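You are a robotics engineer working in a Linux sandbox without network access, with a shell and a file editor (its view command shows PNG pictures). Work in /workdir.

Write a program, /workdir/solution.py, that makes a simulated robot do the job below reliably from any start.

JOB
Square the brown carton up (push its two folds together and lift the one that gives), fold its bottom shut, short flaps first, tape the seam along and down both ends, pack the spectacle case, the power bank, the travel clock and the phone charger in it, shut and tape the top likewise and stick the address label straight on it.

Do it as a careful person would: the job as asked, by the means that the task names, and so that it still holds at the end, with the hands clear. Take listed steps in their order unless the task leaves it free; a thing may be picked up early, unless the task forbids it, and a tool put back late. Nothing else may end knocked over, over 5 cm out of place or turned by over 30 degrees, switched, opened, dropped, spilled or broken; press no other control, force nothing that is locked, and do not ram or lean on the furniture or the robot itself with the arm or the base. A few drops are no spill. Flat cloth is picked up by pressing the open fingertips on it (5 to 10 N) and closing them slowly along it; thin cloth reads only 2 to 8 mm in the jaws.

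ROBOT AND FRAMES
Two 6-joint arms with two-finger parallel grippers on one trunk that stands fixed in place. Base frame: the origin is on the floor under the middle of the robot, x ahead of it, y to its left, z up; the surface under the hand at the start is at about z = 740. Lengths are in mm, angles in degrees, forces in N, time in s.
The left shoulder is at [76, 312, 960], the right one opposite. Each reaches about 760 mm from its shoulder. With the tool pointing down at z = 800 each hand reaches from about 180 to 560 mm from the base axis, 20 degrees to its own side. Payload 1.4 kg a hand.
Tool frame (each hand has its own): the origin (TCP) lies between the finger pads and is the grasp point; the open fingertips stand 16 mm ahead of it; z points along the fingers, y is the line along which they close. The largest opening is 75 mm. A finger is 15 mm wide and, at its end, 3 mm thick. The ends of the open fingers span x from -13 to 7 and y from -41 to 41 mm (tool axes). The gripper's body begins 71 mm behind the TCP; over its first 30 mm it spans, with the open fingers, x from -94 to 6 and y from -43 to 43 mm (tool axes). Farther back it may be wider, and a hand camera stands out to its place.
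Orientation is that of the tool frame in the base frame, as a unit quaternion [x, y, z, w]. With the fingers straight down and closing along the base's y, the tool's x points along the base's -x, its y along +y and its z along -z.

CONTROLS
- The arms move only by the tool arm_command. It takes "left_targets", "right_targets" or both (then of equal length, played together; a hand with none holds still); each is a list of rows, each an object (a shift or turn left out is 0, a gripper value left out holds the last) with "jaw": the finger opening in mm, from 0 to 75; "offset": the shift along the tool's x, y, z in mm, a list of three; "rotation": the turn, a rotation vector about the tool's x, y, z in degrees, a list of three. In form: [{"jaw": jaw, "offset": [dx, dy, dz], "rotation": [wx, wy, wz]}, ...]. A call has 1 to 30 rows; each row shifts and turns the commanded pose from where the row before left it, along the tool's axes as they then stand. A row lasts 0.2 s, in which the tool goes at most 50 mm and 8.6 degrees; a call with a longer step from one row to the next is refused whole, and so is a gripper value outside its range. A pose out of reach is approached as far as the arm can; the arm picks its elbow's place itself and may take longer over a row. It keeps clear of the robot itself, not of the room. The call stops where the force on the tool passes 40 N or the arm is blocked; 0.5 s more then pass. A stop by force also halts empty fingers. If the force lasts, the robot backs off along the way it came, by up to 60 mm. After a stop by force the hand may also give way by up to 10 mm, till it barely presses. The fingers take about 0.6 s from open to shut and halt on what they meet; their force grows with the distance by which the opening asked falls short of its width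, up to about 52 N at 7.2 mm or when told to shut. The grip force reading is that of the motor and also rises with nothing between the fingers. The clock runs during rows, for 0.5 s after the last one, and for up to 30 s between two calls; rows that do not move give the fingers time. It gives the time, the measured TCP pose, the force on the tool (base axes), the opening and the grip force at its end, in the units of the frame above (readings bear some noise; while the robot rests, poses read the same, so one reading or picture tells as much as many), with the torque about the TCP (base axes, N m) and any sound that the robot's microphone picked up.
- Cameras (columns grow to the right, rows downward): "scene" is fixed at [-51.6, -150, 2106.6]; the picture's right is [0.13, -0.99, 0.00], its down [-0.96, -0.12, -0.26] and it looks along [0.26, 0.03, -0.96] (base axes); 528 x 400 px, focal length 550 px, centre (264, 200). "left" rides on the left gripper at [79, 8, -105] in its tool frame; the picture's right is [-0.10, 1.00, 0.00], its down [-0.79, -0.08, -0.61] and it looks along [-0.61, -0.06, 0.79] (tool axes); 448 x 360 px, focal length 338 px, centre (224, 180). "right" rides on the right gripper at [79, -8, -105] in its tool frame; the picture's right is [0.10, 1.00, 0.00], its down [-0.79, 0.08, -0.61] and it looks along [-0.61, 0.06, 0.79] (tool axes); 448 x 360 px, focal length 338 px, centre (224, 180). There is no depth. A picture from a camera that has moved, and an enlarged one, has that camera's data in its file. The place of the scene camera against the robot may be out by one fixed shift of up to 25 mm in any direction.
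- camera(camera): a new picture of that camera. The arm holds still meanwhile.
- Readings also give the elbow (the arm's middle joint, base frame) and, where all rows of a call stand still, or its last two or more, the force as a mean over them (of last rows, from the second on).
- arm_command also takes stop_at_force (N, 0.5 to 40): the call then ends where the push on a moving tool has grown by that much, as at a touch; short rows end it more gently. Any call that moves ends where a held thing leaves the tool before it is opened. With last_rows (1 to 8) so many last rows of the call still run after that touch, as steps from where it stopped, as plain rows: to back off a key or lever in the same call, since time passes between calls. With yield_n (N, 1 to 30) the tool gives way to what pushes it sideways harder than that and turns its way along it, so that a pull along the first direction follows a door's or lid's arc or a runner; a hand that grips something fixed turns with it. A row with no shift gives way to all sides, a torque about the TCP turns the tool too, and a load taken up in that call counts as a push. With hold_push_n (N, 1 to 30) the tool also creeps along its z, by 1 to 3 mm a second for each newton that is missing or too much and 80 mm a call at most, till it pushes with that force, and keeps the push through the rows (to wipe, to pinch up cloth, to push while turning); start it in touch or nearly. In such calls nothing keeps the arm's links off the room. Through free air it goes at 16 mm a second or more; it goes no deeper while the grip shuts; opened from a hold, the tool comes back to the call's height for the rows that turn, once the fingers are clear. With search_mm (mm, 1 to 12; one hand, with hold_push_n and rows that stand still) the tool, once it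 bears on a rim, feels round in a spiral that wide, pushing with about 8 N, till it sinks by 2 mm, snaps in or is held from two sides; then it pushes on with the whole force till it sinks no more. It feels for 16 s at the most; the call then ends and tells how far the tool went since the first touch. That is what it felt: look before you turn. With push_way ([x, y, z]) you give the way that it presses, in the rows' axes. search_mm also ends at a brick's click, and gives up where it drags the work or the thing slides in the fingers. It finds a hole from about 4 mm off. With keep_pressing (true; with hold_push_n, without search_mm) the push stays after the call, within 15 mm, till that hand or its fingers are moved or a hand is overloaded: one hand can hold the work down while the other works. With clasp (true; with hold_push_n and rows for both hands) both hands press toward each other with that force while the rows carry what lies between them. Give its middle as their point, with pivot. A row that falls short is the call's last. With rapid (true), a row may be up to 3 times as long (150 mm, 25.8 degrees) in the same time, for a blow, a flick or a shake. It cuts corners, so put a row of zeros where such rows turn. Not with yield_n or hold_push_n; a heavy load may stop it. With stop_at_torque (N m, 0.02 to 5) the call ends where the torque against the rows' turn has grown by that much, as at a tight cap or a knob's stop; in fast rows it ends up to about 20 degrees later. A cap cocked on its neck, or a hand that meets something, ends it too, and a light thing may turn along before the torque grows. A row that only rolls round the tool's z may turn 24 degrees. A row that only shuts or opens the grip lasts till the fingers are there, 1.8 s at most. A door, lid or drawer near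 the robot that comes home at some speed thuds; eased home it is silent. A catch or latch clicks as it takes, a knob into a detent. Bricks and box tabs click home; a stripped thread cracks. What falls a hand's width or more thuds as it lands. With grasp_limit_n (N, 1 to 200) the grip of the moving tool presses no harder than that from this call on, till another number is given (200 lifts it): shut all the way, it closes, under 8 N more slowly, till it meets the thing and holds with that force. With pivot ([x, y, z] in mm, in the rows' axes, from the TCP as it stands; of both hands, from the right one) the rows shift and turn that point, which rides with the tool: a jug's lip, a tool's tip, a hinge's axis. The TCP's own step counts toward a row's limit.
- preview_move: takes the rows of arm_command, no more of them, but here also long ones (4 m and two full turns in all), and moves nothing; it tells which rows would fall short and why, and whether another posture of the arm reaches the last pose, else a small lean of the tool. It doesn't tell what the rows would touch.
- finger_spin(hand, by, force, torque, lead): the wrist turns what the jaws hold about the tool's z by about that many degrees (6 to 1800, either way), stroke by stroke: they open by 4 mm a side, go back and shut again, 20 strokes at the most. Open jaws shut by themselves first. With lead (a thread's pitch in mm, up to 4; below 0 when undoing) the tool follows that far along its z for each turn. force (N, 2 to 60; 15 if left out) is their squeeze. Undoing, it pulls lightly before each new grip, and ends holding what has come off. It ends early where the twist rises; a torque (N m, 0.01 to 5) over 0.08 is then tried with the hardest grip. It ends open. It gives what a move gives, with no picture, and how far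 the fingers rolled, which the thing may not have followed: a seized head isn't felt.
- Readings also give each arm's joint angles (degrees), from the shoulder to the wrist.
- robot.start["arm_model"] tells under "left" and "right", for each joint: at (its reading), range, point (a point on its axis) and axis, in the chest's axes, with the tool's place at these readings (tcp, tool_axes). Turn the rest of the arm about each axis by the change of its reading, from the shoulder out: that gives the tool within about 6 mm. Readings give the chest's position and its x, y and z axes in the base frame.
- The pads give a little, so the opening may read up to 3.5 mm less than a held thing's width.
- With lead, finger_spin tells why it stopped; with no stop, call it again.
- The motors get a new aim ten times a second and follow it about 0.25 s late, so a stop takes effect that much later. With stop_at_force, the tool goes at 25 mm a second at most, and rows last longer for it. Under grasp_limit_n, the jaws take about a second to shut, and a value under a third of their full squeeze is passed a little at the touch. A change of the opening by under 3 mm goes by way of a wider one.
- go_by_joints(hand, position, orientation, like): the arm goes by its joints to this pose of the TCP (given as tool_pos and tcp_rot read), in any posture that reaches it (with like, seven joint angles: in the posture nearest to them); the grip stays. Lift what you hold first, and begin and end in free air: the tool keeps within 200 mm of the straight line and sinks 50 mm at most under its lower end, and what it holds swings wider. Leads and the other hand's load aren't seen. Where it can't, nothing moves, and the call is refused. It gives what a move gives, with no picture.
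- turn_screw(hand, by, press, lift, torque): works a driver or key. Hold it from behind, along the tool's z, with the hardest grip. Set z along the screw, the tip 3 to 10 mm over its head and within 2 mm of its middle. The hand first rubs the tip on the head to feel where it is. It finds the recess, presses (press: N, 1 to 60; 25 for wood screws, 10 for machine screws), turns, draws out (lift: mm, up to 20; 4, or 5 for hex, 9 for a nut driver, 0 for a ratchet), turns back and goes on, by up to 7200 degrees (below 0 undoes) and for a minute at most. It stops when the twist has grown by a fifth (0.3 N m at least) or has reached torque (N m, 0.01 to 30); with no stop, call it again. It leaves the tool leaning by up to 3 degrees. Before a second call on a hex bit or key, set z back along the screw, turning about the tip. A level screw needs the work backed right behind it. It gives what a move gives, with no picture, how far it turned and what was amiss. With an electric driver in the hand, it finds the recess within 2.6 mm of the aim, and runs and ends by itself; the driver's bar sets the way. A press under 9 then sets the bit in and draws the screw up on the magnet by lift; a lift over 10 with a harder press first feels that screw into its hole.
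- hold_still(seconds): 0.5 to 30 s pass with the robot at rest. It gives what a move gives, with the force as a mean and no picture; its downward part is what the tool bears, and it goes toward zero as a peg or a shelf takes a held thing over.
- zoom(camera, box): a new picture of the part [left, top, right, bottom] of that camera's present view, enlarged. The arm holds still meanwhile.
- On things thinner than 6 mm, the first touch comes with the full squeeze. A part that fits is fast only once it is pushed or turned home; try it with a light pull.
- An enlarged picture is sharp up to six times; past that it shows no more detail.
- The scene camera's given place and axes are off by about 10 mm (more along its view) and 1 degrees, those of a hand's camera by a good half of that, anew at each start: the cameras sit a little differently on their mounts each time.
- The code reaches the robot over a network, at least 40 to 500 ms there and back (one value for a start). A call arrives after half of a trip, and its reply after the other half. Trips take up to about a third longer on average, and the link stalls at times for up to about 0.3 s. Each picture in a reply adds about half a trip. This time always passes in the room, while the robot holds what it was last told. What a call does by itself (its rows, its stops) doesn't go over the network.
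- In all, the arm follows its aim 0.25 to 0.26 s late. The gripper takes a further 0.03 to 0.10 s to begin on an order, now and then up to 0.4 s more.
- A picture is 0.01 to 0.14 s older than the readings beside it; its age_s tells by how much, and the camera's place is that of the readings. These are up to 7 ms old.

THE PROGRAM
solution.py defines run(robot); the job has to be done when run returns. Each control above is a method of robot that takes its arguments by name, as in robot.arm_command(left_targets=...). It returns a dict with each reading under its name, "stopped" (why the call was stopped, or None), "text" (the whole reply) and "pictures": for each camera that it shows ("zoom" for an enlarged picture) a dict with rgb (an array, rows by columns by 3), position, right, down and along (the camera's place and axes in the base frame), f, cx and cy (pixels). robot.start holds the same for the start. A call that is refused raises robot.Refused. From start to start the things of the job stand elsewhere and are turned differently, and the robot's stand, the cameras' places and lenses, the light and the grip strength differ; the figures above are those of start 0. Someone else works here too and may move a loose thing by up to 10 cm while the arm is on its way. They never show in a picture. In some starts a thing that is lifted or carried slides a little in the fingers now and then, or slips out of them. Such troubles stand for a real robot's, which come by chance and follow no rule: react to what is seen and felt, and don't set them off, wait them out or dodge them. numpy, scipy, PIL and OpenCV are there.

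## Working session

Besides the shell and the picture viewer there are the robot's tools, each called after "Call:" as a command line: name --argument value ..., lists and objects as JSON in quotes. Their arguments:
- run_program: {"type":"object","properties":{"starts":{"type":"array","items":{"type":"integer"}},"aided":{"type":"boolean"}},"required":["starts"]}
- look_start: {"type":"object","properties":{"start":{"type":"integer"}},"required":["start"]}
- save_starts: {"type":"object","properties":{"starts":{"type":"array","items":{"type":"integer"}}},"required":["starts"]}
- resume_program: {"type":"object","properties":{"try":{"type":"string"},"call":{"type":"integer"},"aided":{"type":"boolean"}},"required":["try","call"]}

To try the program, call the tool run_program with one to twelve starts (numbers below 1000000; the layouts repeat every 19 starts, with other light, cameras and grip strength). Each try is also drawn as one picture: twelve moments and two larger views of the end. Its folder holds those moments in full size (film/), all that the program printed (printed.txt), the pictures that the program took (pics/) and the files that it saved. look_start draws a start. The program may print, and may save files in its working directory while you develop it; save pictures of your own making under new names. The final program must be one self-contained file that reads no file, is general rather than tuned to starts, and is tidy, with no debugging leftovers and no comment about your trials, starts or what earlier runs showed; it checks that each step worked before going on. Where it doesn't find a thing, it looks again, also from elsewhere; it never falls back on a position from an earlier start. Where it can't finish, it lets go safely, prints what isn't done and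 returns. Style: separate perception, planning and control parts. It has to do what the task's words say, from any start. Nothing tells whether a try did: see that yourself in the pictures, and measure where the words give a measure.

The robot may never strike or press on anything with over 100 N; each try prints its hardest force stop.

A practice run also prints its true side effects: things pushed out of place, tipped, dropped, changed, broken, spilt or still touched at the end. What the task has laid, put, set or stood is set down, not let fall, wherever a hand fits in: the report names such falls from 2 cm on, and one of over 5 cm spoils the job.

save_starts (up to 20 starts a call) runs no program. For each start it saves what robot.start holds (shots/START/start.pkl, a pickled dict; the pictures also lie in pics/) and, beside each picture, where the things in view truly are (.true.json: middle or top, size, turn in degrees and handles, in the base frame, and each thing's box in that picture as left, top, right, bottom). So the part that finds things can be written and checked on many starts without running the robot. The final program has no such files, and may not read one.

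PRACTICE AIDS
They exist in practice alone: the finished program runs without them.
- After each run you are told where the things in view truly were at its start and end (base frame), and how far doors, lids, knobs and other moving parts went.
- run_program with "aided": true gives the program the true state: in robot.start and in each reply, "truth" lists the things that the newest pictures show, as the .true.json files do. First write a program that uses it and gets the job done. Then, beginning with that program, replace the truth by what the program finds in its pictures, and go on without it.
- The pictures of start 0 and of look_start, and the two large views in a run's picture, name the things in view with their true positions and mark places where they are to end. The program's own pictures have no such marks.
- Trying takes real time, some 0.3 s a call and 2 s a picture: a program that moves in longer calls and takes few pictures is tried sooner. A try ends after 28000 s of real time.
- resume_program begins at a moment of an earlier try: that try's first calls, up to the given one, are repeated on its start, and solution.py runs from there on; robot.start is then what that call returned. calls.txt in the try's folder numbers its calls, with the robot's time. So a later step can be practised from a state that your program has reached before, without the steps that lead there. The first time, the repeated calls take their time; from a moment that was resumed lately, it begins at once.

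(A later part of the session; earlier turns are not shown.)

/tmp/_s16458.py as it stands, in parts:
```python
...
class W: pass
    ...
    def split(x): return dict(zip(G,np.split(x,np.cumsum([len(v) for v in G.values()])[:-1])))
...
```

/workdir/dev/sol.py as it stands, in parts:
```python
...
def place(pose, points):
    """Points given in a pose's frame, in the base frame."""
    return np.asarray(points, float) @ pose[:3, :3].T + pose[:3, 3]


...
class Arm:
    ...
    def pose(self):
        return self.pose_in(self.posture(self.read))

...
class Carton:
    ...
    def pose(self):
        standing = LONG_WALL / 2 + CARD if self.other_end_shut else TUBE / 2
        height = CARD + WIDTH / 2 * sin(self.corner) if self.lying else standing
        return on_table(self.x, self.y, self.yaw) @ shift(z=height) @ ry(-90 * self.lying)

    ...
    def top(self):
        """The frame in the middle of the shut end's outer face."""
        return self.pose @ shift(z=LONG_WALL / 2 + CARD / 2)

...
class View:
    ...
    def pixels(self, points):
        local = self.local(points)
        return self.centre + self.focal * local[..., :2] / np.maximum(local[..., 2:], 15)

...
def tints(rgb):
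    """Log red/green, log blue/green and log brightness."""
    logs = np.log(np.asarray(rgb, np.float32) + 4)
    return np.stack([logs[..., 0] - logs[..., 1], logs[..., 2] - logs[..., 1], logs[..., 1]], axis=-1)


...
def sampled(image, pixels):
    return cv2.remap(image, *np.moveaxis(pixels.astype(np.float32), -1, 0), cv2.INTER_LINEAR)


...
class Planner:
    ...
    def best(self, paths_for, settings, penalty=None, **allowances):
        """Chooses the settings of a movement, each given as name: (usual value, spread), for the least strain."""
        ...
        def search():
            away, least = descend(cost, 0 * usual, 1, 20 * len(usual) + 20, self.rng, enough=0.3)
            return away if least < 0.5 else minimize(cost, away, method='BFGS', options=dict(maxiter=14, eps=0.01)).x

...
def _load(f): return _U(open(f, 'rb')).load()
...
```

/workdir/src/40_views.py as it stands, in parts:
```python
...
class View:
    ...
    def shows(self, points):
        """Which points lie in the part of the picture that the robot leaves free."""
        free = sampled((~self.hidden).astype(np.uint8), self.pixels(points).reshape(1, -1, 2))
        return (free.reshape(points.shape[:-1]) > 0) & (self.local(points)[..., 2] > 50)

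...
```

View /workdir/v/a.png

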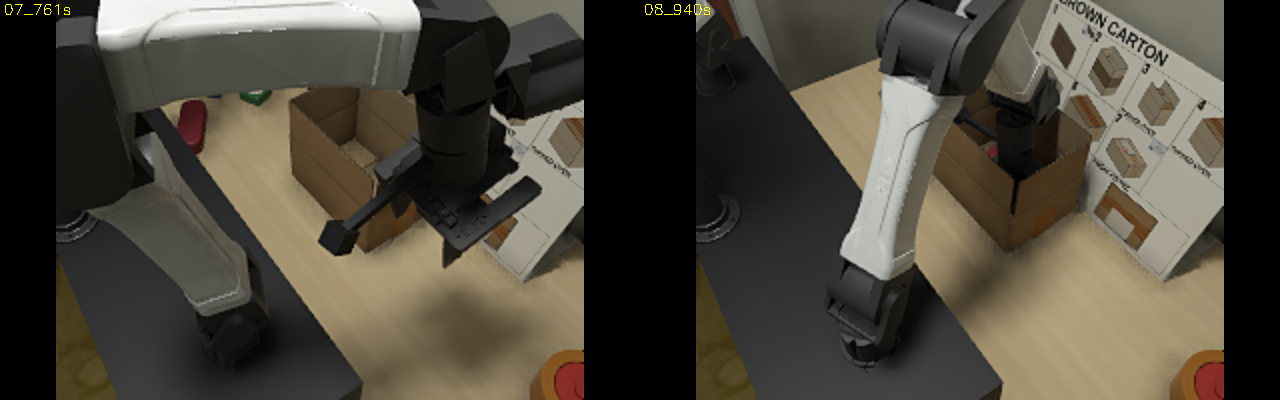

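```bash
cd /workdir && dev/s 107 51 474 492 260; for s in 35 45 50 51; do grep -h -B3 "left the\|slipped\|leaves" runs/107_start$s/log.txt | grep -v "^#" | cut -c1-170 | head -8; echo; done
```

```text
474 arm l[325,72,764] w53 
475 arm l[325,72,764] w74 
476 arm l[325,72,834] w74 
477 arm l[270,373,1013] w74 
478 arm r[317,62,835] w74 
479 arm r[317,62,835] w74 
# 480 spot travel clock 1.1 329,74/45 err 3.3,5.8/-0.4
481 arm r[318,68,803] w74 
482 arm r[318,69,765] w74 
# 482 grasp [ 0.3 1. -0.4]
# 483 spot travel clock 1.1 329,74/45 err 3.3,6.1/-0.4
484 arm r[318,69,763] w53 
485 arm r[318,67,834] w53 
486 arm r[299,72,867] w0 !! heard: thud, thud | stopped in row 9 (right hand): the held thing left the tool; the commanded pose is now the measured one
# 486 lead r 14/7 [-1 -3 1 -1 -2 5]
# 486 SETBACK stopped in row 9 (right hand): the held thing left the tool; the commanded pose is now the measured one | <lambda>:2671 pack:2546 travel:1814 swing_to:1832
487 arm r[299,72,867] w0 
488 arm l[270,373,1013] w74 r[299,72,867] w0 
489 go_ l[270,373,1013] w74 
490 go_ r[299,72,867] w0 
491 arm r[287,-309,1116] w75 
492 arm l[315,73,1092] w74 
398 arm r[316,45,768] w52 bbf:90 bw:90 carton 472,-112,792 y-83 t90? fbf:90 lbf:90 lw:90 rbf:90? rw:90? 
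399 arm r[317,44,834] w52 bbf:90 bw:90 carton 472,-112,792 y-83 t90? fbf:90 lbf:90 lw:90 rbf:90? rw:90? 
400 arm r[330,116,905] w0 bbf:90 bw:90 carton 472,-112,792 y-83 t90? fbf:90 lbf:90 lw:90 rbf:90? rw:90? !! stopped in row 7 (right hand): the held thing left the tool; th

331 arm r[327,101,768] w52 bbf:90 bw:89 carton 470,-117,792 y-84 t90? fbf:90 lbf:93 lw:91 rbf:95? rw:91? 
332 arm r[329,100,836] w52 bbf:90 bw:89 carton 470,-117,792 y-84 t90? fbf:90 lbf:93 lw:91 rbf:95? rw:91? 
333 arm r[332,103,849] w0 bbf:90 bw:89 carton 470,-117,792 y-84 t90? fbf:90 lbf:93 lw:91 rbf:95? rw:91? !! stopped in row 3 (right hand): the held thing left the tool; th

109 arm r[427,-704,794] w22 bw:178 carton 490,-195,742 y-90 t0 
110 arm r[428,-704,792] w23 bw:178 carton 490,-195,742 y-90 t0 
111 arm r[427,-703,795] w23 bw:178 carton 490,-195,742 y-90 t0 !! stopped in row 3 (right hand): the held thing left the tool; the commanded pose is now the measured one

484 arm r[318,69,763] w53 bbf:90 bw:90 carton 487,-127,792 y-90 t90? fbf:90 lbf:90 lw:90 rbf:90? rw:90? 
485 arm r[318,67,834] w53 bbf:90 bw:90 carton 487,-127,792 y-90 t90? fbf:90 lbf:90 lw:90 rbf:90? rw:90? 
486 arm r[299,72,867] w0 bbf:90 bw:90 carton 487,-127,792 y-90 t90? fbf:90 lbf:90 lw:90 rbf:90? rw:90? !! heard: thud, thud | stopped in row 9 (right hand): the held thin
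```

```bash
cd /workdir && for s in 50 38 39 44 49; do echo == $s; grep -B9 "SETBACK the tape\|SETBACK the roller" runs/107_start$s/log.txt | grep "roll \|SETBACK" | cut -c1-95; done; sed -n '/^class Taping/,/^class Packing/p' src/55_movements.py
```

```text
== 50
# 276 roll [  -0.3 -126.1   -4.4] [-0.3 -0.7 -2.4]  bbf:91 bw:90 carton 343,-123,866 y-88 t90 f
# 276 SETBACK the tape did not run on | <lambda>:2664 tape:2458 lay_strip:2474 roll:2443
== 38
# 293 roll [-1.7 88.1  5.4] [-4.2 -3.4 -6.6] rrr bbf:91 bw:91 carton 328,-124,866 y-87 t90 fbf:
# 294 roll [  6.1 128.1 -13.7] [-4.8 -2.5  2.3]  bbf:90 bw:91 carton 328,-127,866 y-87 t90 fbf:
# 297 roll [ -0.4 125.2 -34.7] [-4.4 -0.3  3.3]  bbf:90 bw:91 carton 328,-128,866 y-88 t90 fbf:
# 297 SETBACK the tape did not run on | <lambda>:2664 tape:2458 lay_strip:2486 roll:2443
== 39
# 286 roll [ 3.3 81.4 15.8] [  0.2 -10.    3.8] rr bbf:90 bw:91 carton 334,-124,866 y-88 t90 fb
# 287 roll [ 10.8 130.4 -18.9] [-1.2 -0.  -2.9] r bbf:90 bw:91 carton 334,-128,866 y-88 t90 fbf
# 290 roll [  1.9 122.1 -40.6] [-3.1 -3.4 -2.6] rsrr bbf:90 bw:91 carton 337,-133,866 y-88 t90 
# 290 SETBACK the tape did not run on | <lambda>:2664 tape:2458 lay_strip:2486 roll:2443
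== 44
# 302 roll [  1.1 -98.6  19.1] [ 1.1 -1.2  1.1]  bbf:90 bw:90 carton 342,-123,866 y-89 t90 fbf:
# 303 roll [ 7.6 22.7 19.8] [ 7.7 -0.2  7.8] rrr bbf:90 bw:90 carton 342,-123,866 y-89 t90 fbf:
# 306 roll [ 3.5 80.1 15.1] [  0.3 -11.3   3.1] rrr bbf:90 bw:90 carton 341,-123,866 y-89 t90 f
# 307 roll [ 10.8 125.8   3.6] [-1.2 -4.6 19.6]  bbf:90 bw:90 carton 341,-124,866 y-89 t90 fbf:
# 307 SETBACK the roller left its way | <lambda>:2664 tape:2458 lay_strip:2481 roll:2441
# 656 roll [ 4.1 82.2 13.4] [ 1.  -9.2  1.4] rrr bbf:90? btf:90 bw:90 carton 495,-122,792 y-89 
# 657 roll [ 13.4 130.5 -10.8] [1.4 0.1 5.2]  bbf:90? btf:90 bw:90 carton 495,-122,792 y-89 t90
# 661 roll [  7.6 130.5 -40. ] [ 2.5  5.1 -2. ] sr bbf:90 btf:90 bw:90 carton 495,-123,792 y-90
# 661 SETBACK the tape did not run on | <lambda>:2664 tape:2458 lay_strip:2486 roll:2443
== 49
# 270 roll [  -1.4 -122.8   -0.2] [-1.4  2.6  1.8]  bbf:91 bw:90 carton 316,-122,866 y-89 t90 f
# 270 SETBACK the tape did not run on | <lambda>:2664 tape:2458 lay_strip:2474 roll:2443
# 316 roll [  -4.7 -120.6   -6.1] [-4.8  4.7 -4.1]  bbf:90 btf:3? bw:90 carton 316,-123,866 y-8
# 316 SETBACK the tape did not run on | <lambda>:2664 tape:2458 lay_strip:2474 roll:2443
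class Taping:
    """The roller's way up the right wall, along the seam and down the left wall.

    The soft arm cannot press on an edge without slipping off it, so the roller rounds each edge as its push fades.
    """

    SETTINGS = dict(tilt=(4, 5), last_lean=(82, 6), drift=(5, 5),
                    x=(-55, 8), y=(10, 35), yaw=(-68, 25), pitch=(-30, 12), roll=(25, 35))
    GRIP = gun_grip(4, turned=True)
    STANDING = ry(90) @ rx(180)         # the gun with its roller down and the roll to the right
    EDGE = LENGTH / 2 + CARD
    WALL, TOP, LOW = EDGE + Gun.ROLLER_RADIUS, Gun.ROLLER_RADIUS, -45.0     # places of the roller's axis

    def __init__(self, carton, tilt, last_lean, drift, x, y, yaw, pitch, roll):
        self.frame, self.grip, self.last_lean = carton.top, gun_grip(tilt, turned=True), last_lean
        self.drift = drift      # away from the robot at the left wall, where the wrist comes close to the deck
        self.pinned_at, self.pinning_attitude = (x, y), rz(yaw) @ ry(pitch) @ rz(roll) @ DOWN

    def aim(self, y, z, lean, along_seam=0.0, down=0.0):
        x = np.interp(y, (25, self.WALL, self.WALL + 4), (0, self.drift, self.drift + 7))
        gun = self.frame @ shift(x, y, z) @ rx(-lean) @ self.STANDING @ shift(*-Gun.ROLLER)
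        roller = tuple(place(inv(self.grip), Gun.ROLLER))
        return Aim(gun @ self.grip, None, along(self.frame, 0, along_seam, -down), roller)

    def approach(self):
        return [self.aim(-self.WALL - off, self.LOW, -35) for off in (70, 12)]

    def up_the_wall(self):
        return [self.aim(-self.WALL, z, -35, push)
                for z, push in ((self.LOW, 0), (self.LOW, 6), (-34, 5.5), (-15, 4.5), (-5, 3), (-2, 0.5))]

    def onto_the_top(self):
        return [self.aim(2 - self.WALL, self.TOP + 2, -22), self.aim(16 - self.EDGE, self.TOP + 6, -12)]

    def first_half(self):
        """As far as is needed for the strip to keep the flaps shut."""
        return [self.aim(y, self.TOP, lean, push, 5.5) for y, lean, push in ((22 - self.EDGE, -12, 1.0), (23, -15, 0.6))]

    def second_half(self):
        return [self.aim(self.EDGE - 22, self.TOP, 50, down=5.5)]

    def off_the_top(self):
        return [self.aim(self.EDGE - 9, self.TOP, 55, down=3), self.aim(self.EDGE - 3, self.TOP, 76),
                self.aim(self.WALL + 5, -5, self.last_lean), self.aim(self.WALL + 5, -16, self.last_lean)]

    def down_the_wall(self):
        return [self.aim(self.WALL, z, self.last_lean, -4.5) for z in (-19, -38, self.LOW - 10)]

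    def parting(self):
        """Draws the gun off the left wall till the tape parts."""
        return [self.aim(self.WALL + off, self.LOW - 10, lean)
                for off, lean in ((4, self.last_lean), (12, 60), (50, 40), (100, 20), (125, 10))]

    def pinning(self):
        """The left fingertips' way, over the right arm, down onto the near flap, to keep the carton from sliding."""
        return [tip_aim(self.frame, (*self.pinned_at, up), self.pinning_attitude, 0, -force * UP)
                for up, force in ((35, 0), (2, 0), (0, 13))]


@dataclass
class Slot:
    """An item's place in the carton, and how the hand has to grip it and lean to fit in with it."""
    place: tuple
    offset: float
    tilt: float = 0.0
    roll: float = 0.0


class Packing:
```

```bash
cd /workdir && for d in runs/9[5-9]_* runs/10[0-7]_*; do grep -h -B2 "!!.*held thing left" $d/log.txt 2>/dev/null | grep -v "^#" | sed -E 's/ (bbf|bw):.*(!!|$)/ /' | cut -c1-60 | tr '\n' '|' | sed "s|^|${d#runs/} |"; grep -q "held thing left" $d/log.txt 2>/dev/null && echo; done; sed -n '/^class Packing/,/^class Labelling/p' src/55_movements.py; sed -n '/^def item_grip/,/^def /p' src/55_movements.py; sed -n '/^def goods/,/^class /p' src/30_things.py
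```

```text
101_start15 105 arm l[399,-86,766] w53 |106 arm l[402,-88,842] w0 |
105_start17 238 arm r[419,-711,788] w22 |239 arm r[417,-710,789] w23 |240 arm l[314,59,1143] w75 r[415,-710,787] w22 |
106_start31 117 arm r[423,-697,771] w22 |118 arm r[427,-699,779] w23 |119 arm r[432,-703,777] w23 |
107_start35 398 arm r[316,45,768] w52 |399 arm r[317,44,834] w52 |400 arm r[330,116,905] w0 |
107_start45 331 arm r[327,101,768] w52 |332 arm r[329,100,836] w52 |333 arm r[332,103,849] w0 |
107_start50 110 arm r[428,-704,792] w23 |111 arm r[427,-703,795] w23 |
107_start51 484 arm r[318,69,763] w53 |485 arm r[318,67,834] w53 |486 arm r[299,72,867] w0 |
class Packing:
    """The right hand's way into the open carton with an item. The slots are clear of the short flaps' swing."""

    FLOOR = 2 * CARD + 0.6
    SLOTS = {'spectacle case': Slot((27, 0, 0), 7, roll=10), 'power bank': Slot((-19, -43, 0), -28, -6),
             'travel clock': Slot((-19, 41, 0), 15, 12), 'phone charger': Slot((-18, -4, 24), 3)}

    def __init__(self, carton, item, yaw):
        slot = self.SLOTS[item.name]
        self.grip, self.yaw = item_grip(item, 0, slot.tilt, 0, slot.offset), yaw
        self.frame = on_table(carton.x, carton.y, carton.yaw) @ shift(z=self.FLOOR)
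        self.pose = self.frame @ shift(*slot.place) @ rz(yaw - 90)
        self.held = self.pose @ shift(z=0.4 * item.size[1] * sin(slot.roll)) @ rx(slot.roll)
        self.inward = along(self.frame, -14 * np.sign(slot.place[0]), 8 - slot.tilt)
        self.heights = vec(LONG_WALL + FLAP + 18, 75, 48) - slot.place[2]

    def aim(self, up, off_the_walls=False):
        return Aim(self.held @ self.grip, at=(0, 0, 0)).moved(up * UP + off_the_walls * self.inward)

    def way_in(self):
        return [self.aim(up, off) for up, off in zip(self.heights, (True, True, False))]

    def making_room(self):
        """The shut fingers' way to slide the spectacle case up to the far wall, where the open hand does not fit."""
        return [tip_aim(self.frame, (x, -3, z), ry(-7) @ rz(self.yaw - 90) @ DOWN, 0)
                for x, z in ((10, 56), (-14, 52), (-14, 17), (20, 17), (8, 20), (8, 70))]


class Labelling:
def item_grip(item, quarters, tilt=0.0, roll=0.0, offset=0.0):
    """The tool's pose in an item's frame for a grip across it, with the fingertips just clear of the table."""
    return rz(90 * quarters) @ shift(offset, 0, 21.5 + item.size[2] / 10 + 0.45 * abs(roll)) @ rx(roll) @ ry(tilt) @ DOWN


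def pushing_out(item, heading, lean, tilt, turned):
def goods():
    """The things to pack, in the order in which they go in."""
    return [Thing('spectacle case', ('wine',), [rounded_block(135, 52, 0, 34, 18, 7)]),
            Thing('power bank', ('blue',), [rounded_block(92, 52, 0, 23, 6, 2)]),
            Thing('travel clock', ('green',), [rounded_block(54, 54, 0, 26, 8, 2)], 90),
            Thing('phone charger', ('white', 'grey'), [rounded_block(48, 42, 0, 28, 5, 2)])]


class Feeder(Thing):
```

```bash
cd /workdir && sed -n 484,488p runs/107_start51/calls.txt | cut -c1-200; for s in 35 36 38 39 42 43 44 45 47 49 50 51; do echo -n "$s: "; grep "placed" runs/107_start$s/log.txt | sed -E 's/.*placed (\[[^]]*\]).*(clock|r bank|e case|harger) ([^ ]* y[^ ]* t[0-9]*).*/\2 \3/' | tr '\n' ';'; echo; done; dev/s 107 35 392 412 150; dev/s 107 45 326 340 150
```

```text
484 1066.6 s arm_command
485 1068.0 s arm_command
486 1070.5 s arm_command
487 1071.3 s arm_command
488 1072.2 s arm_command
35: e case 421,-119,769 y7 t11;r bank 381,-167,759 y8 t1;clock 373,-85,761 y97 t1;harger 379,-141,785 y-173 t1;
36: e case 435,-154,770 y1 t13;r bank 392,-199,760 y2 t1;clock 389,-113,761 y91 t2;harger 389,-166,785 y-179 t2;
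38: e case 422,-128,770 y-178 t12;r bank 377,-167,760 y-176 t2;clock 368,-81,761 y-88 t2;harger 368,-134,785 y-178 t2;
39: e case 446,-120,770 y177 t11;r bank 401,-162,759 y-2 t1;clock 413,-79,765 y85 t1;harger 407,-121,785 y-3 t1;
42: e case 446,-128,773 y178 t12;r bank 395,-160,760 y179 t2;clock 399,-76,762 y-3 t2;harger 394,-135,787 y178 t2;
43: e case 439,-122,770 y-177 t12;r bank 395,-168,760 y-176 t2;clock 387,-81,762 y-178 t2;harger 388,-139,785 y-177 t1;
44: e case 445,-122,769 y-178 t10;r bank 401,-161,759 y3 t1;clock 399,-85,762 y180 t1;harger 404,-138,785 y-179 t1;
45: e case 416,-116,769 y7 t11;r bank 376,-166,759 y6 t1;clock 368,-83,761 y95 t1;harger 370,-121,785 y5 t1;
47: e case 427,-120,771 y3 t12;r bank 388,-167,760 y3 t2;clock 385,-80,762 y-88 t2;harger 385,-136,785 y-179 t3;
49: e case 409,-109,771 y6 t12;r bank 365,-166,762 y-174 t4;clock 354,-78,762 y-86 t2;harger 358,-135,785 y-175 t2;
50: e case 445,-110,771 y-180 t12;r bank 399,-162,760 y1 t2;clock 398,-77,761 y88 t2;harger 393,-133,785 y179 t2;
51: e case 438,-125,770 y-178 t11;r bank 394,-176,763 y-177 t5;
392 arm r[318,44,802] w72 
393 arm r[316,43,802] w72 
394 arm r[314,45,802] w72 
395 arm r[315,44,807] w72 
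396 arm r[316,45,769] w72 
# 396 grasp [0.2 0.6 1.5]
# 397 spot power bank 1.1 332,67/44 err -0.6,-1.1/-1.4
398 arm r[316,45,768] w52 
399 arm r[317,44,834] w52 
400 arm r[330,116,905] w0 !! stopped in row 7 (right hand): the held thing left the tool; the commanded pose is now the measured one
# 400 lead r 41/6 [ 2 -2 -5 1 2 1]
# 400 SETBACK stopped in row 7 (right hand): the held thing left the tool; the commanded pose is now the measured one | <lambda>:2671 pack:2546 travel
401 arm r[330,116,905] w0 
402 arm l[280,389,1023] w72 r[329,114,904] w0 
403 go_ l[278,389,1023] w72 
404 go_ r[328,114,904] w0 
405 arm l[300,49,1115] w74 r[298,-298,1098] w75 
406 arm l[300,49,1115] w74 r[298,-298,1098] w75 
# 408 carton 0.92 396,-122/6.8 c89.8 f[0 0 0 0] err [-0.3 -1.2 1.9] | 
409 arm l[316,128,926] w74 
410 arm l[316,128,926] w74 
# 411 spot power bank 0.9 294,34/36 err -0.1,-9.1/0.2
# 411 packing power bank {yaw=0.0} 0.0 
412 arm r[271,-378,1017] w75 
# 412 shift plan power bank [ 1.4 1.4 20.3 24.4]
# 326 spot spectacle case 1.1 323,92/-45 err -6.7,1.5/-0.1
327 arm r[325,104,807] w72 
328 arm r[324,103,768] w72 
329 arm r[327,101,769] w72 
# 329 grasp [-0.3 -0.9 -1.3]
# 330 spot spectacle case 1.2 322,93/-45 err -7.6,1.9/-0.2
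331 arm r[327,101,768] w52 
332 arm r[329,100,836] w52 
333 arm r[332,103,849] w0 !! stopped in row 3 (right hand): the held thing left the tool; the commanded pose is now the measured one
# 333 lead r 19/8 [-1 -3 2 -2 1 6]
# 333 SETBACK stopped in row 3 (right hand): the held thing left the tool; the commanded pose is now the measured one | <lambda>:2671 pack:2546 travel
334 arm r[332,103,849] w0 
335 arm l[270,376,1026] w72 r[332,102,849] w0 
336 go_ l[270,377,1026] w72 
337 go_ r[331,103,849] w0 
338 arm r[296,-322,1118] w75 
339 arm l[286,75,1094] w75 
340 arm l[286,75,1094] w75 r[296,-323,1118] w75 
```

```bash
cd /workdir && python3 - <<'EOF'
import re,glob
for d in sorted(glob.glob('runs/10[67]_*')):
    L=open(d+'/log.txt').read().split('\n'); o=[]
    for i,l in enumerate(L):
        m=re.match(r'# (\d+) roll \[([^\]]*)\] \[([^\]]*)\] (\w*) ',l+' ')
        if m:
            p=[float(v) for v in m[2].split()]; snd=m[4] if re.fullmatch('[rst]*',m[4]) else ''
            if p[1]<-115:
                prev=re.search(r'heard: ([\w, ]*)',L[i-2]); 
                o.append('\n'+d[5:].replace('start','')+' '+m[1]+' ('+(''.join(w[0] for w in prev[1].split(', ')) if prev else '')+')')
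            o.append('%.0f,%.0f%s'%(p[1],p[2],snd))
        m=re.match(r'# (\d+) (end|parted) \[([^\]]*)\] (.*)',l)
        if m: o.append(m[2][0]+':'+''.join(w[0] for w in re.findall(r"'(\w+)'",m[4])))
        if 'SETBACK the tape' in l or 'SETBACK the roller' in l: o.append('XX')
    print(' '.join(o),end='')
EOF
```

```text
106_15 285 (r) -128,-4rr -97,16 32,16rrr 82,16rr 130,-17r 125,-38rr e:r p:rs 
106_15 572 (r) -124,-4rr -97,16 32,11rrr 85,12rrr 131,-20r 127,-41rr e:r p:rs
106_17 376 (rr) -126,-4rr -96,14 32,14rrr 85,13rrr 131,-18r 125,-35rr e:r p:rs 
106_17 660 (r) -127,-5rr -96,12 31,12rrr 87,10rrr 131,-20r 125,-37rr e:r p:rs
106_18 256 (r) -121,-3rr -95,14 30,7rrr 91,5rrr 132,-16r 122,-36rr e:r p:rs 
106_18 534 (r) -123,-6rr -95,14 30,8rrr 93,5rrr 133,-20 126,-38r e:r p:rs
106_22 309 (r) -124,-4r -95,18 32,17rrr 89,12rrr 131,-13 128,-31r e:r p:rs 
106_22 631 (r) -125,-3rr -96,18 30,13rrr 88,9rrr 130,-18 128,-37r e:r p:rs
106_31 280 (r) -127,-4rr -97,22 33,22rrr 84,17rrr 130,-15r 126,-36rr e:r p:rs 
106_31 650 (r) -126,-3rr -97,18 32,18rrr 84,14 XX 
106_31 706 (r) -126,-2rr -96,17 31,18rrr 86,13rrr 131,-20 128,-40r e:rsr p:rsrs
107_35 255 (r) -122,-6rr -95,12 26,8rrr 88,7rrr 131,-21r 124,-38rr e:r p:rs 
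107_35 606 (r) -122,-4rr -97,15 24,12rrr 89,9rrr 132,-19 130,-40r e:r p:rs
107_36 282 (r) -125,-4rr -96,18 26,14rrrr 86,12rrr 131,-16r 128,-42r e: p:s 
107_36 576 (r) -123,-3rr -97,16 23,11rrr 84,10rrr 128,-18 126,-36r e:r p:rs
107_38 287 (r) -122,-6r -97,12 22,10rrr 88,5rrr 128,-14 125,-35 XX 
107_38 345 (r) -122,-2r -96,15 24,12rrrr 91,7rrr 129,-13 126,-37r e:r p:rs 
107_38 673 (r) -123,-1rr -96,14 22,10rrr 88,5rrr 132,-16 132,-36rr e:r p:rs
107_39 278 (r) -125,-5rr -104,24 29,24rrrr 81,16rr 130,-19r 122,-41rsrr XX 
107_39 345 (r) -124,-6rr -97,20 28,20rrr 82,14rrr 131,-22r 122,-38rr e:r p:rs 
107_39 772 (rsr) -125,-6rr -102,19 28,20rrr 82,14rrr 130,-20 128,-39r e:rsr p:rsrs
107_42 266 (r) -126,-4rr -98,15 23,11rrr 83,9rrr 128,-18r 124,-34rr e:r p:rs 
107_42 597 (r) -124,-4rr -99,12 19,10rrr 86,8rrrr 128,-13 128,-35r e:r p:rs
107_43 255 (r) -125,-6r -97,13 23,12rrr 87,7rrr 130,-20 122,-38r e:r p:rs 
107_43 559 (r) -123,-6rr -96,13 23,8rrr 88,4rr 129,-18r 123,-37rr e:r p:rs
107_44 301 (r) -126,-5rr -99,19 23,20rrr 80,15rrr 126,4 XX 
107_44 355 (r) -127,-4rr -98,18 25,19rrr 78,15rr 128,-13r 124,-40rrr e: p:s 
107_44 651 (r) -126,-5rr -98,17 22,17rrr 82,13rrr 130,-11 130,-40sr XX 
107_44 714 (r) -125,-3r -97,16 22,14rrr 82,12rrr 128,-15 126,-33r e:r p:rs
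107_45 247 (r) -125,-5rr -96,14 24,13rrr 89,10rrr 132,-18 125,-33r e:r p:rs 
107_45 592 (r) -124,-5rr -94,13 24,10rrr 87,7rrr 131,-21 125,-40r e:r p:rs
107_47 247 (r) -125,-4rr -97,15 25,14rrr 85,13rrr 128,-18r 121,-36rr e:r p:rs 
107_47 548 (r) -127,-2rr -99,15 22,13rrr 83,12rrr 129,-18 126,-40r e:r p:rs
107_49 270 () -123,-0 XX 
107_49 316 () -121,-6 XX 
107_49 370 (r) -126,-2rr -97,17 25,16rrr 83,14rrr 130,-15r 123,-36rr e:r p:rs 
107_49 689 (r) -125,-3rr -95,17 30,18rrr 86,14rrr 134,-18 132,-40r e:rsr p:rsrs
107_50 276 () -126,-4 XX 
107_50 324 (r) -123,-3rr -96,16 27,17rrr 86,12rrr 131,-19r 125,-33rr e:r p:rs 
107_50 661 (r) -124,-4rr -96,18 30,18rrr 88,12rrr 132,-20 130,-39r e:r p:rs
107_51 286 (r) -125,-6rr -94,14 26,14rrr 84,12rrr 132,-17 126,-38r e:r p:rs
```

```bash
cd /workdir && dev/s 107 49 249 272 170 | grep -v "^[0-9]* arm l.*r\["; echo; dev/s 107 49 300 317 170 | grep "^#"; echo;  dev/s 107 49 350 371 170 | grep "^#"; echo; dev/s 107 50 254 277 170 | grep "^#";  dev/s 107 50 298 325 170 | grep "^#"
```

```text
# 249 carton 0.93 392,-121/0.4 c90.5 f[90 90 90 90] err [-0. -0.1 0. ] | 
# 249 taping {tilt=3.9 last_lean=82.5 drift=5.2 x=-55.7 y=-0.2 yaw=-69.1 pitch=-27.4 roll=17.4} 0.2 
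250 arm r[389,-498,931] w75 
251 arm r[343,-644,831] w75 
252 arm r[343,-644,831] w75 
# 253 spot tape gun 0.9 391,-613/14 err -1.8,-0.1/-2.3
254 arm r[340,-646,798] w56 
255 arm r[341,-642,796] w56 
256 arm r[342,-643,801] w56 
257 arm r[344,-643,763] w56 
258 arm r[339,-647,761] w56 
259 arm r[343,-645,762] w56 
# 259 grasp [ 0.4 0.1 -1.4]
# 260 spot tape gun 0.9 395,-612/14 err 1.5,0.9/-2.1
261 arm r[344,-644,762] w22 
262 arm r[345,-640,830] w22 
263 arm r[370,-571,955] w22 
264 arm r[397,-448,1016] w22 
265 arm r[397,-390,1015] w22 
266 arm r[398,-391,1014] w22 
267 arm r[399,-390,1020] w22 
268 arm r[399,-392,1020] w22 
269 arm r[398,-378,1030] w22 
270 arm r[397,-378,1063] w22 
# 270 roll [ -1.4 -122.8 -0.2] [-1.4 2.6 1.8] 
# 270 SETBACK the tape did not run on | <lambda>:2664 tape:2458 lay_strip:2474 roll:2443
271 arm r[397,-378,1063] w22 

# 300 spot tape gun 1.0 407,-619/12 err -0.4,1.8/-1.9
# 305 grasp [-1.6 1.9 -2.1]
# 306 spot tape gun 0.9 408,-619/12 err 1.3,2.1/-1.6
# 316 roll [ -4.7 -120.6 -6.1] [-4.8 4.7 -4.1] 
# 316 SETBACK the tape did not run on | <lambda>:2664 tape:2458 lay_strip:2474 roll:2443

# 352 spot tape gun 1.0 440,-638/14 err 1.0,2.4/-2.2
# 359 grasp [-1.9 -0.6 -0.3]
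# 360 spot tape gun 0.9 440,-638/14 err 0.9,1.9/-1.7
# 370 roll [ -1.3 -126.4 -2.4] [-1.2 -1.1 -0.4] rr 
# 371 roll [ -5.1 -96.7 17. ] [-5.1 0.6 -1. ] 

# 256 carton 0.92 417,-121/1.0 c90.0 f[90 90 90 90] err [-2.6 0.6 0. ] | 
# 256 taping {tilt=4.3 last_lean=81.9 drift=4.0 x=-55.6 y=4.4 yaw=-77.1 pitch=-28.3 roll=18.2} 0.3 
# 260 spot tape gun 0.9 456,-649/28 err -7.9,-1.5/-2.1
# 265 grasp [-1.6 -0.8 0. ]
# 266 spot tape gun 0.9 460,-647/28 err -4.1,-0.2/-1.6
# 276 roll [ -0.3 -126.1 -4.4] [-0.3 -0.7 -2.4] 
# 276 SETBACK the tape did not run on | <lambda>:2664 tape:2458 lay_strip:2474 roll:2443
# 298 lead l 96/17 [0 7 4 6 5 0]
# 298 hold [-6.6 2. 2.1] 
# 301 carton 0.92 420,-121/1.4 c90.2 f[90 90 90 90] err [-1.7 -0.2 0. ] | 
# 301 taping {tilt=2.9 last_lean=83.1 drift=4.7 x=-54.5 y=2.8 yaw=-73.1 pitch=-28.2 roll=19.9} 0.2 
# 305 spot tape gun 1.0 471,-645/26 err -7.0,-2.7/-2.8
# 313 grasp [ 1.3 1.8 -2.2]
# 314 spot tape gun 1.0 473,-643/27 err -4.8,-1.3/-2.2
# 324 roll [ -2.4 -123.1 -3.2] [-2.4 2.3 -1.2] rr 
# 325 roll [ -3.9 -95.8 16.2] [-3.9 1.6 -1.8] 
```

```bash
cd /workdir && cat > /tmp/ends.py <<'EOF'
import glob,re,cv2
def wallpic(views,c,side,S=2.2):
    xs=np.arange(-70,70,1/S); ss=np.arange(-50,85,1/S)
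    E=sol.LENGTH/2+sol.CARD
    P=np.array([[(x, side*(E+min(s,0)), -max(s,0)) for x in xs] for s in ss])
    P=sol.place(c.top,P); best=max(views,key=lambda v: side*(v.pose[:3,3]-c.top[:3,3])[1])
    px=best.pixels(P).astype(np.float32)
    return cv2.remap(np.asarray(best.rgb).astype(np.uint8),px[...,0],px[...,1],cv2.INTER_CUBIC)[...,::-1].copy()
def ends(cases,side=1):
    ims=[]
    for run,call in cases:
        f=[f for f in sorted(glob.glob(f'runs/{run.replace("_","_start")}/k_*carton.pkl')) if int(re.search(r'k_(\d+)',f)[1])>call][0]
        (e,views,loose,c),t=sol._load(f)
        im=wallpic(views,c,side); im=np.clip(im*(120/im.mean()),0,255).astype(np.uint8); cv2.putText(im,f'{run} {call}',(3,14),0,.5,(255,255,255),1); ims.append(im)
    while len(ims)%4: ims.append(0*ims[0])
    cv2.imwrite('v/a.png',np.vstack([np.hstack(ims[i:i+4]) for i in range(0,len(ims),4)]))
EOF
(cat /tmp/ends.py; echo "ends([('106_31',706),('107_39',772),('107_49',689),('107_39',278),('107_44',651),('107_38',287),('107_38',673),('107_35',606),('107_36',282),('107_42',597),('107_47',548),('107_50',661)])") | dev/py
```

```text
Traceback (most recent call last):
  File "/tmp/_s20408.py", line 18, in <module>
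    ends([('106_31',706),('107_39',772),('107_49',689),('107_39',278),('107_44',651),('107_38',287),('107_38',673),('107_35',606),('107_36',282),('107_42',597),('107_47',548),('107_50',661)])
    ~~~~^^^^^^^^^^^^^^^^^^^^^^^^^^^^^^^^^^^^^^^^^^^^^^^^^^^^^^^^^^^^^^^^^^^^^^^^^^^^^^^^^^^^^^^^^^^^^^^^^^^^^^^^^^^^^^^^^^^^^^^^^^^^^^^^^^^^^^^^^^^^^^^^^^^^^^^^^^^^^^^^^^^^^^^^^^^^^^^^^^^^^^^
  File "/tmp/_s20408.py", line 13, in ends
    f=[f for f in sorted(glob.glob(f'runs/{run.replace("_","_start")}/k_*carton.pkl')) if int(re.search(r'k_(\d+)',f)[1])>call][0]
      ~~~~~~~~~~~~~~~~~~~~~~~~~~~~~~~~~~~~~~~~~~~~~~~~~~~~~~~~~~~~~~~~~~~~~~~~~~~~~~~~~~~~~~~~~~~~~~~~~~~~~~~~~~~~~~~~~~~~~~~~~^^^
IndexError: list index out of range
```

View /workdir/v/a.png

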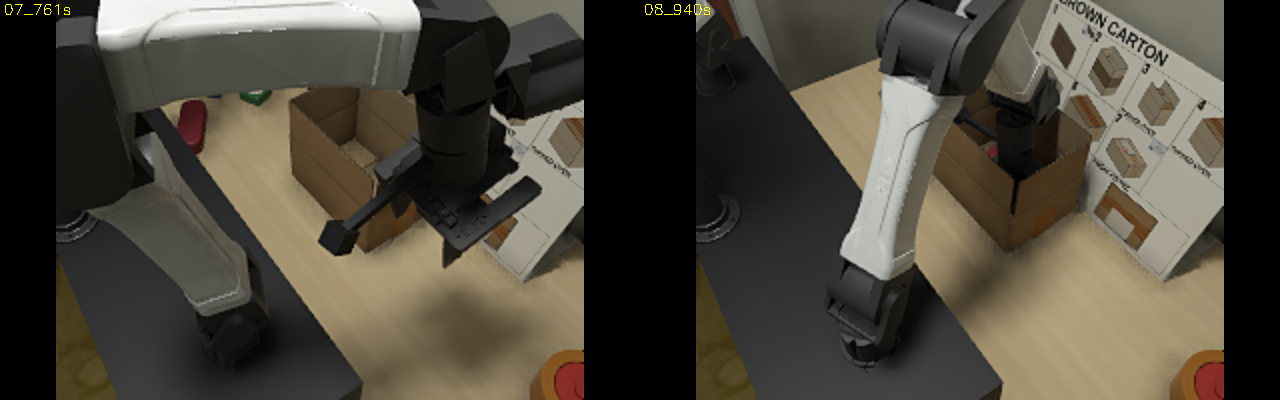

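```bash
cd /workdir && cp /tmp/ends.py dev/ends.py; (cat dev/ends.py; echo "ends([('107_39',772),('107_49',689),('107_39',278),('107_44',651),('107_38',287),('107_38',673),('107_35',606),('107_36',282),('107_42',597),('107_47',548),('107_50',661),('107_51',286)])") | dev/py
```

```text
(no output)
```

View /workdir/v/a.png

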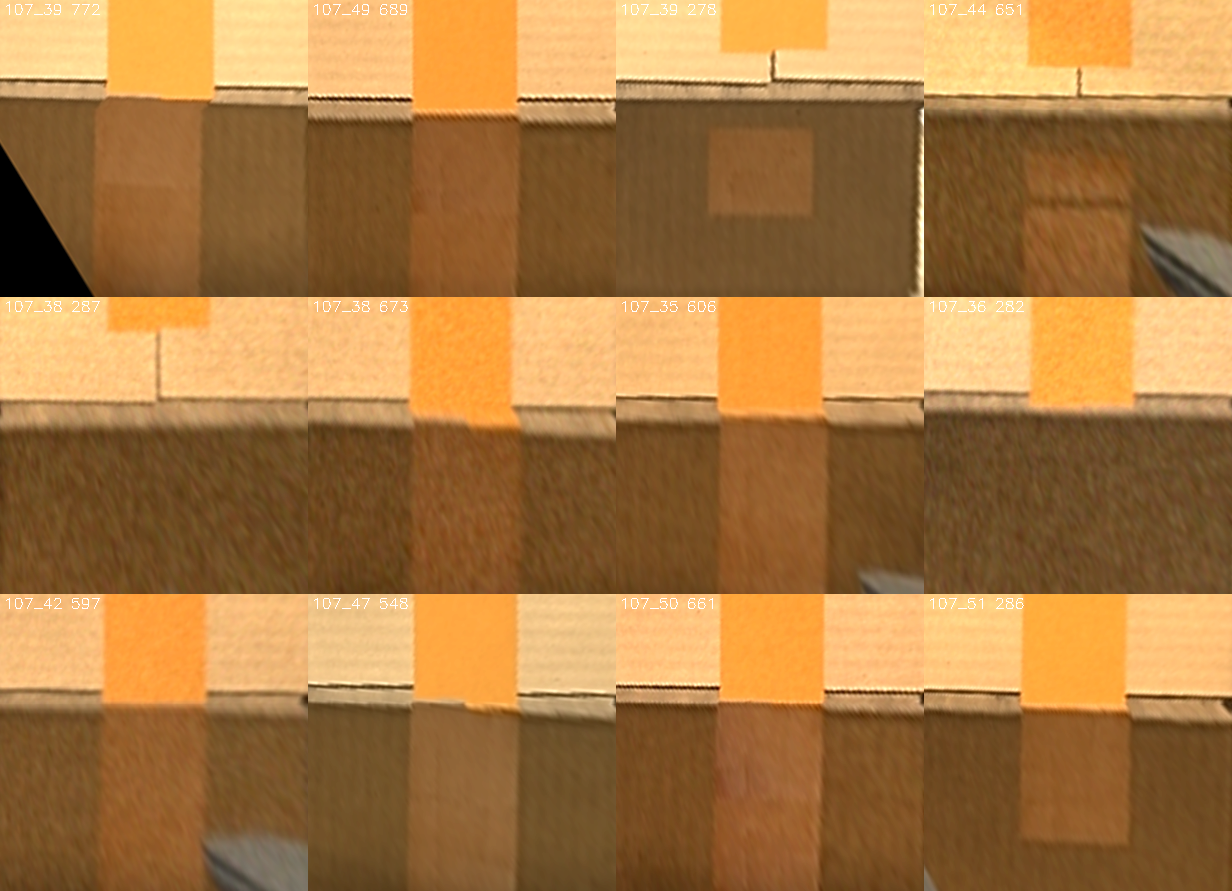

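```bash
cd /workdir && sed -n '/^def tints/,/^def /p;/^def sampled/,/^def /p' src/4*.py | head -30; sed -n '/def shows/,/return/p' src/40_views.py; cat > /tmp/t1.py <<'EOF'
import glob,re,cv2
E=sol.LENGTH/2+sol.CARD
def prof(views,c,side):
    ds=np.arange(6,60,6)
    pts=sol.place(c.top,[[(x,side*E,-d) for x in (-7,7,-48,48)] for d in ds]); best=None
    for v in views:
        if side*(sol.place(np.linalg.inv(c.top),v.pose[:3,3])[1])<E+30: continue
        t=sol.tints(sol.sampled(cv2.blur(v.rgb,(3,3)),v.pixels(pts))); y=t[...,0]-t[...,1]; sh=v.shows(pts).all(1)
        r=np.where(sh,y[:,:2].max(1)-y[:,2:].mean(1),np.nan)
        eye=sol.place(np.linalg.inv(c.top),v.pose[:3,3])
        if best is None or np.isnan(r).sum()<np.isnan(best[0]).sum(): best=r,np.degrees(np.arctan2(side*eye[1]-E,eye[2]))
    return 'none' if best is None else '%2.0f° '%best[1]+''.join('-' if np.isnan(x) else str(int(np.clip(x*20,0,9))) for x in best[0])
for d in sorted(glob.glob('runs/10[567]_*')):
    o=[]
    for n in re.findall(r'# (\d+) taped',open(d+'/log.txt').read()):
        (e,views,loose,c),t=sol._load(f'{d}/k_{int(n):04d}_carton.pkl')
        o.append(f'{n} R {prof(views,c,-1)} L {prof(views,c,1)}')
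    print(d[5:].replace('start',''),' | '.join(o))
EOF
dev/py < /tmp/t1.py
```

```text
def tints(rgb):
    """Log red/green, log blue/green and log brightness."""
    logs = np.log(np.asarray(rgb, np.float32) + 4)
    return np.stack([logs[..., 0] - logs[..., 1], logs[..., 2] - logs[..., 1], logs[..., 1]], axis=-1)


def blurred(image, width):
def sampled(image, pixels):
    return cv2.remap(image, *np.moveaxis(pixels.astype(np.float32), -1, 0), cv2.INTER_LINEAR)


def table_grid(step=10):
    def shows(self, points):
        """Which points lie in the part of the picture that the robot leaves free."""
        free = sampled((~self.hidden).astype(np.uint8), self.pixels(points).reshape(1, -1, 2))
        return (free.reshape(points.shape[:-1]) > 0) & (self.local(points)[..., 2] > 50)
105_10 291 R 26° 221111110 L 29° 211111111 | 601 R 22° 421111122 L 27° 100000222
105_15 
105_16 
105_17 
105_18 
105_2 276 R 26° 943434455 L 37° 967666555 | 629 R 26° 987787666 L 31° 921121010
105_3 446 R 27° 999999898 L 26° 920000101 | 782 R 26° 986666543 L 26° 700000000
105_8 284 R 26° 722222213 L 30° 932111100 | 588 R 25° 966665553 L 25° 910000000
106_15 312 R 33° 999899899 L 27° 0010----- | 601 R 25° 987767667 L 25° 3000000--
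106_16 
106_17 404 R 26° 999999898 L 28° 222222210 | 697 R 24° 998888666 L 27° 300000000
106_18 284 R 28° 734333200 L 30° 823222221 | 564 R 25° 976665544 L 28° 511110111
106_22 337 R 28° 999999887 L 27° 99000000- | 659 R 22° 920100000 L 26° 92-------
106_31 310 R 25° 999999898 L 30° 910000000
107_35 284 R 28° 520221322 L 26° 601112112 | 636 R 23° 965655444 L 26° 81100000-
107_36 314 R 25° 998988788 L 31° 110000111 | 606 R 25° 966555566 L 26° 400000000
107_38 373 R 30° 941100000 L 30° 964242--- | 704 R 24° 920000010 L 31° 984221024
107_39 373 R 27° 998898787 L 31° 211111000 | 801 R 23° 655454555 L 28° 10000123-
107_42 295 R 26° 966677789 L 28° 944332221 | 625 R 23° 999999668 L 29° 32223123-
107_43 283 R 27° 987777767 L 29° 701101102 | 587 R 25° 954333321 L 29° 400000000
107_44 382 R 25° 999999999 L 30° 332311111 | 741 R 22° 999999999 L 26° 00000000-
107_45 276 R 28° 622233234 L 27° 411111111 | 620 R 23° 998777778 L 28° 912011111
107_47 275 R 28° 632345644 L 29° 853322110 | 577 R 23° 956563235 L 26° 600000000
107_49 399 R 26° 000000000 L 26° 922101000 | 718 R 23° 423222244 L 29° 611100002
107_50 352 R 25° 999999989 L 31° 011100000 | 689 R 22° 832211110 L 26° 000000000
107_51 315 R 27° 999999999 L 30° 811111221
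```

```bash
cd /workdir && cat > /tmp/t1.py <<'EOF'
import glob,re,cv2
np.set_printoptions(precision=2)
E=sol.LENGTH/2+sol.CARD
def prof(views,c,side):
    ds=np.arange(14,34,3)
    pts=sol.place(c.top,[[(x,side*E,-d) for x in (-8,-3,3,8,-50,-44,44,50)] for d in ds])
    v=max(views,key=lambda v: side*v.pose[1,3])
    t=sol.tints(sol.sampled(cv2.blur(v.rgb,(3,3)),v.pixels(pts))); sh=v.shows(pts).all(1)
    if not sh.any(): return 'hidden'
    r=(t[sh,:4].mean(1)-t[sh,4:].mean(1)).mean(0)
    return '%d %3d %3d %3d'%(sh.sum(),*(100*r))
for d in sorted(glob.glob('runs/10[567]_*')):
    o=[]
    ns=[int(n) for n in re.findall(r'# (\d+) taped',open(d+'/log.txt').read())]
    fs=sorted(glob.glob(f'{d}/k_*carton.pkl'))
    for n in ns:
        (e,views,loose,c),t=sol._load(f'{d}/k_{int(n):04d}_carton.pkl')
        o.append(f'{n} R {prof(views,c,-1)} L {prof(views,c,1)}')
    if o: print(d[5:].replace('start',''),' | '.join(o))
EOF
dev/py < /tmp/t1.py; (cat dev/ends.py; echo "ends([('107_49',398),('107_38',372),('107_38',703),('106_22',658),('105_10',290),('107_35',283),('107_50',688),('107_44',381)],-1)") | dev/py
```

```text
105_10 291 R 7   6  -1  14 L 7   6  -1  15 | 601 R 7   6  -1  18 L 7   5   4  15
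105_2 276 R 7   9  -8   9 L 7  13 -19   1 | 629 R 7  13 -22   6 L 7   7   1   9
105_3 446 R 7  15 -30  -2 L 7   6   4  25 | 782 R 7  12 -19   5 L 7   2   8  23
105_8 284 R 7   6  -3  14 L 7   8   0  13 | 588 R 7  12 -18   9 L 7   3   7  22
106_15 312 R 7  15 -23  -2 L 5   5   4  20 | 601 R 7  13 -22   0 L 7   3   7  22
106_17 404 R 7  16 -31  -4 L 7   7  -1  18 | 697 R 7  15 -25   0 L 7   3   6  19
106_18 284 R 7   8  -7  11 L 7   8  -4  12 | 564 R 7  11 -18  10 L 7   6   0  13
106_22 337 R 7  15 -30  -2 L 7   4   3  27 | 659 R 7   5   0  21 L 1   0   6  34
106_31 310 R 7  15 -31   0 L 7   4   5  21
107_35 284 R 7   8   1   8 L 7   7   5  13 | 636 R 7  11 -17   9 L 7   5   4  18
107_36 314 R 7  14 -27   2 L 7   0   0   1 | 606 R 7  11 -18   5 L 7   0  16  24
107_38 373 R 7   4   2  17 L 7  10  -9   6 | 704 R 7   3   4  23 L 7   8  -4   8
107_39 373 R 7  14 -29  -1 L 7   6   0  15 | 801 R 7  10 -14   6 L 7   5   4  16
107_42 295 R 7  13 -18   0 L 7   8  -4  14 | 625 R 7  16 -37  -3 L 7   7  -3  11
107_43 283 R 7  13 -20   2 L 7   5   1  20 | 587 R 7  10  -8  11 L 7   8  24   3
107_44 382 R 7  18 -41  -9 L 7   6  -4  20 | 741 R 7  17 -39  -9 L 7  -8  36  44
107_45 276 R 7   9  -2   8 L 7   8   4  12 | 620 R 7  13 -25   0 L 7   5   0  15
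107_47 275 R 7  10  -8   7 L 7   8  -4  10 | 577 R 7  11 -14   8 L 7   4   6  18
107_49 399 R 7   3   4  22 L 7   7   1  16 | 718 R 7   6  -3  17 L 7   7   4  12
107_50 352 R 7  16 -35  -3 L 7   5   2  19 | 689 R 7   7  -3  15 L 7   3  14  19
107_51 315 R 7  19 -57 -11 L 7   6  -1  18
```

View /workdir/v/a.png

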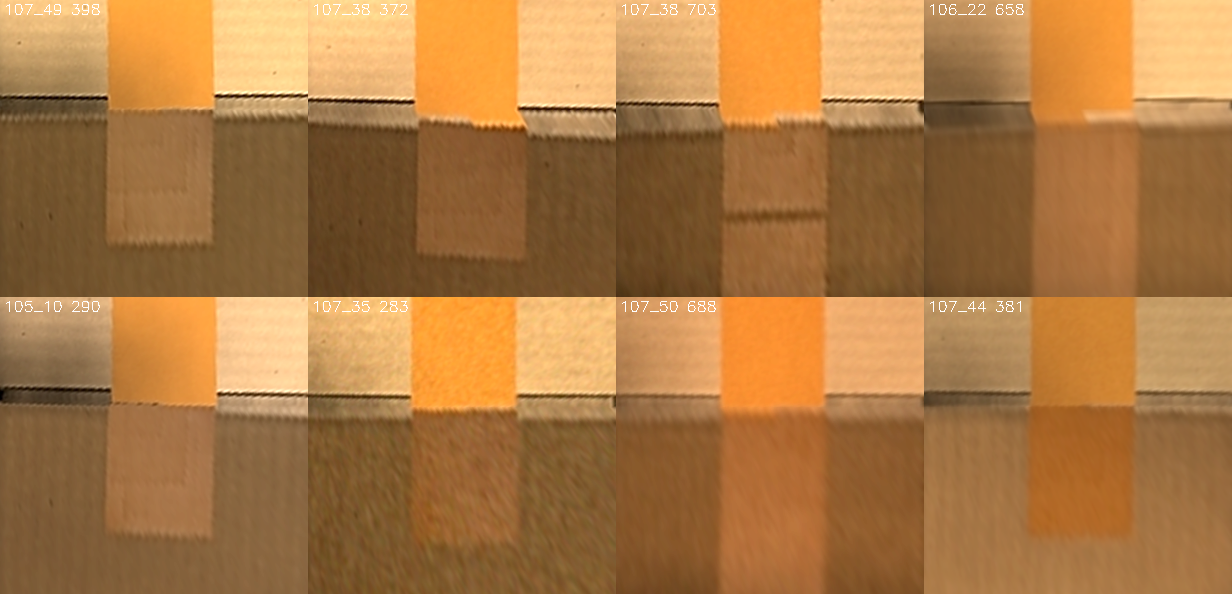

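```bash
cd /workdir && (cat dev/ends.py; echo "ends([('107_44',740),('107_43',586),('107_36',605),('107_50',688)],1)") | dev/py; sed -n '/^class View/,/def pixels/p' src/40_views.py;  sed -n '/^class TableTop/,/^class Sil/p' src/45_finding.py | head -50
```

```text
class View:
    """A hand camera's picture with the camera's true pose and the part of it that the robot hides."""

    def __init__(self, picture, arm, other):
        self.rgb = np.array(picture['rgb'], np.uint8)
        self.focal, self.centre = picture['f'], vec(picture['cx'], picture['cy']) - 0.5
        self.arm, self.mount = arm, arm.mount_in(picture)
        self.posture = arm.posture(arm.read)
        self.pose = self._kinds = None
        self.locate()
        self.hidden = self._robot_mask(arm, other)

    def locate(self):
        """Works out the camera's pose by the arm's present calibration."""
        self.pose = self.arm.pose_in(self.posture) @ self.mount @ self.arm.mount_error

    def local(self, points):
        return (points - self.pose[:3, 3]) @ self.pose[:3, :3]

    def pixels(self, points):
class TableTop:
    """Where the table top is, as a convex outline round the places at which it was seen."""

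    def __init__(self, views, back):
        grid = table_grid()
        votes = sum((sampled(view.coloured(('table',)).astype(np.float32), view.pixels(grid)) - 0.6)
                    * view.shows(grid) for view in views)
        seen = grown(~grown(votes <= 0, 3), 3) & (grid[..., 0] < back)
        self.outline = cv2.convexHull(grid[seen][:, :2].astype(np.float32))
        self.back = back

    def room(self, points):
        """How far the outermost of some points is inside the table's edge."""
        return min(cv2.pointPolygonTest(self.outline, (float(x), float(y)), True) for x, y, *_ in points)

    def may_hold(self, spot):
        return self.room([(min(spot[0], self.back - 100), spot[1])]) > -25 and spot[0] < self.back + 150
```

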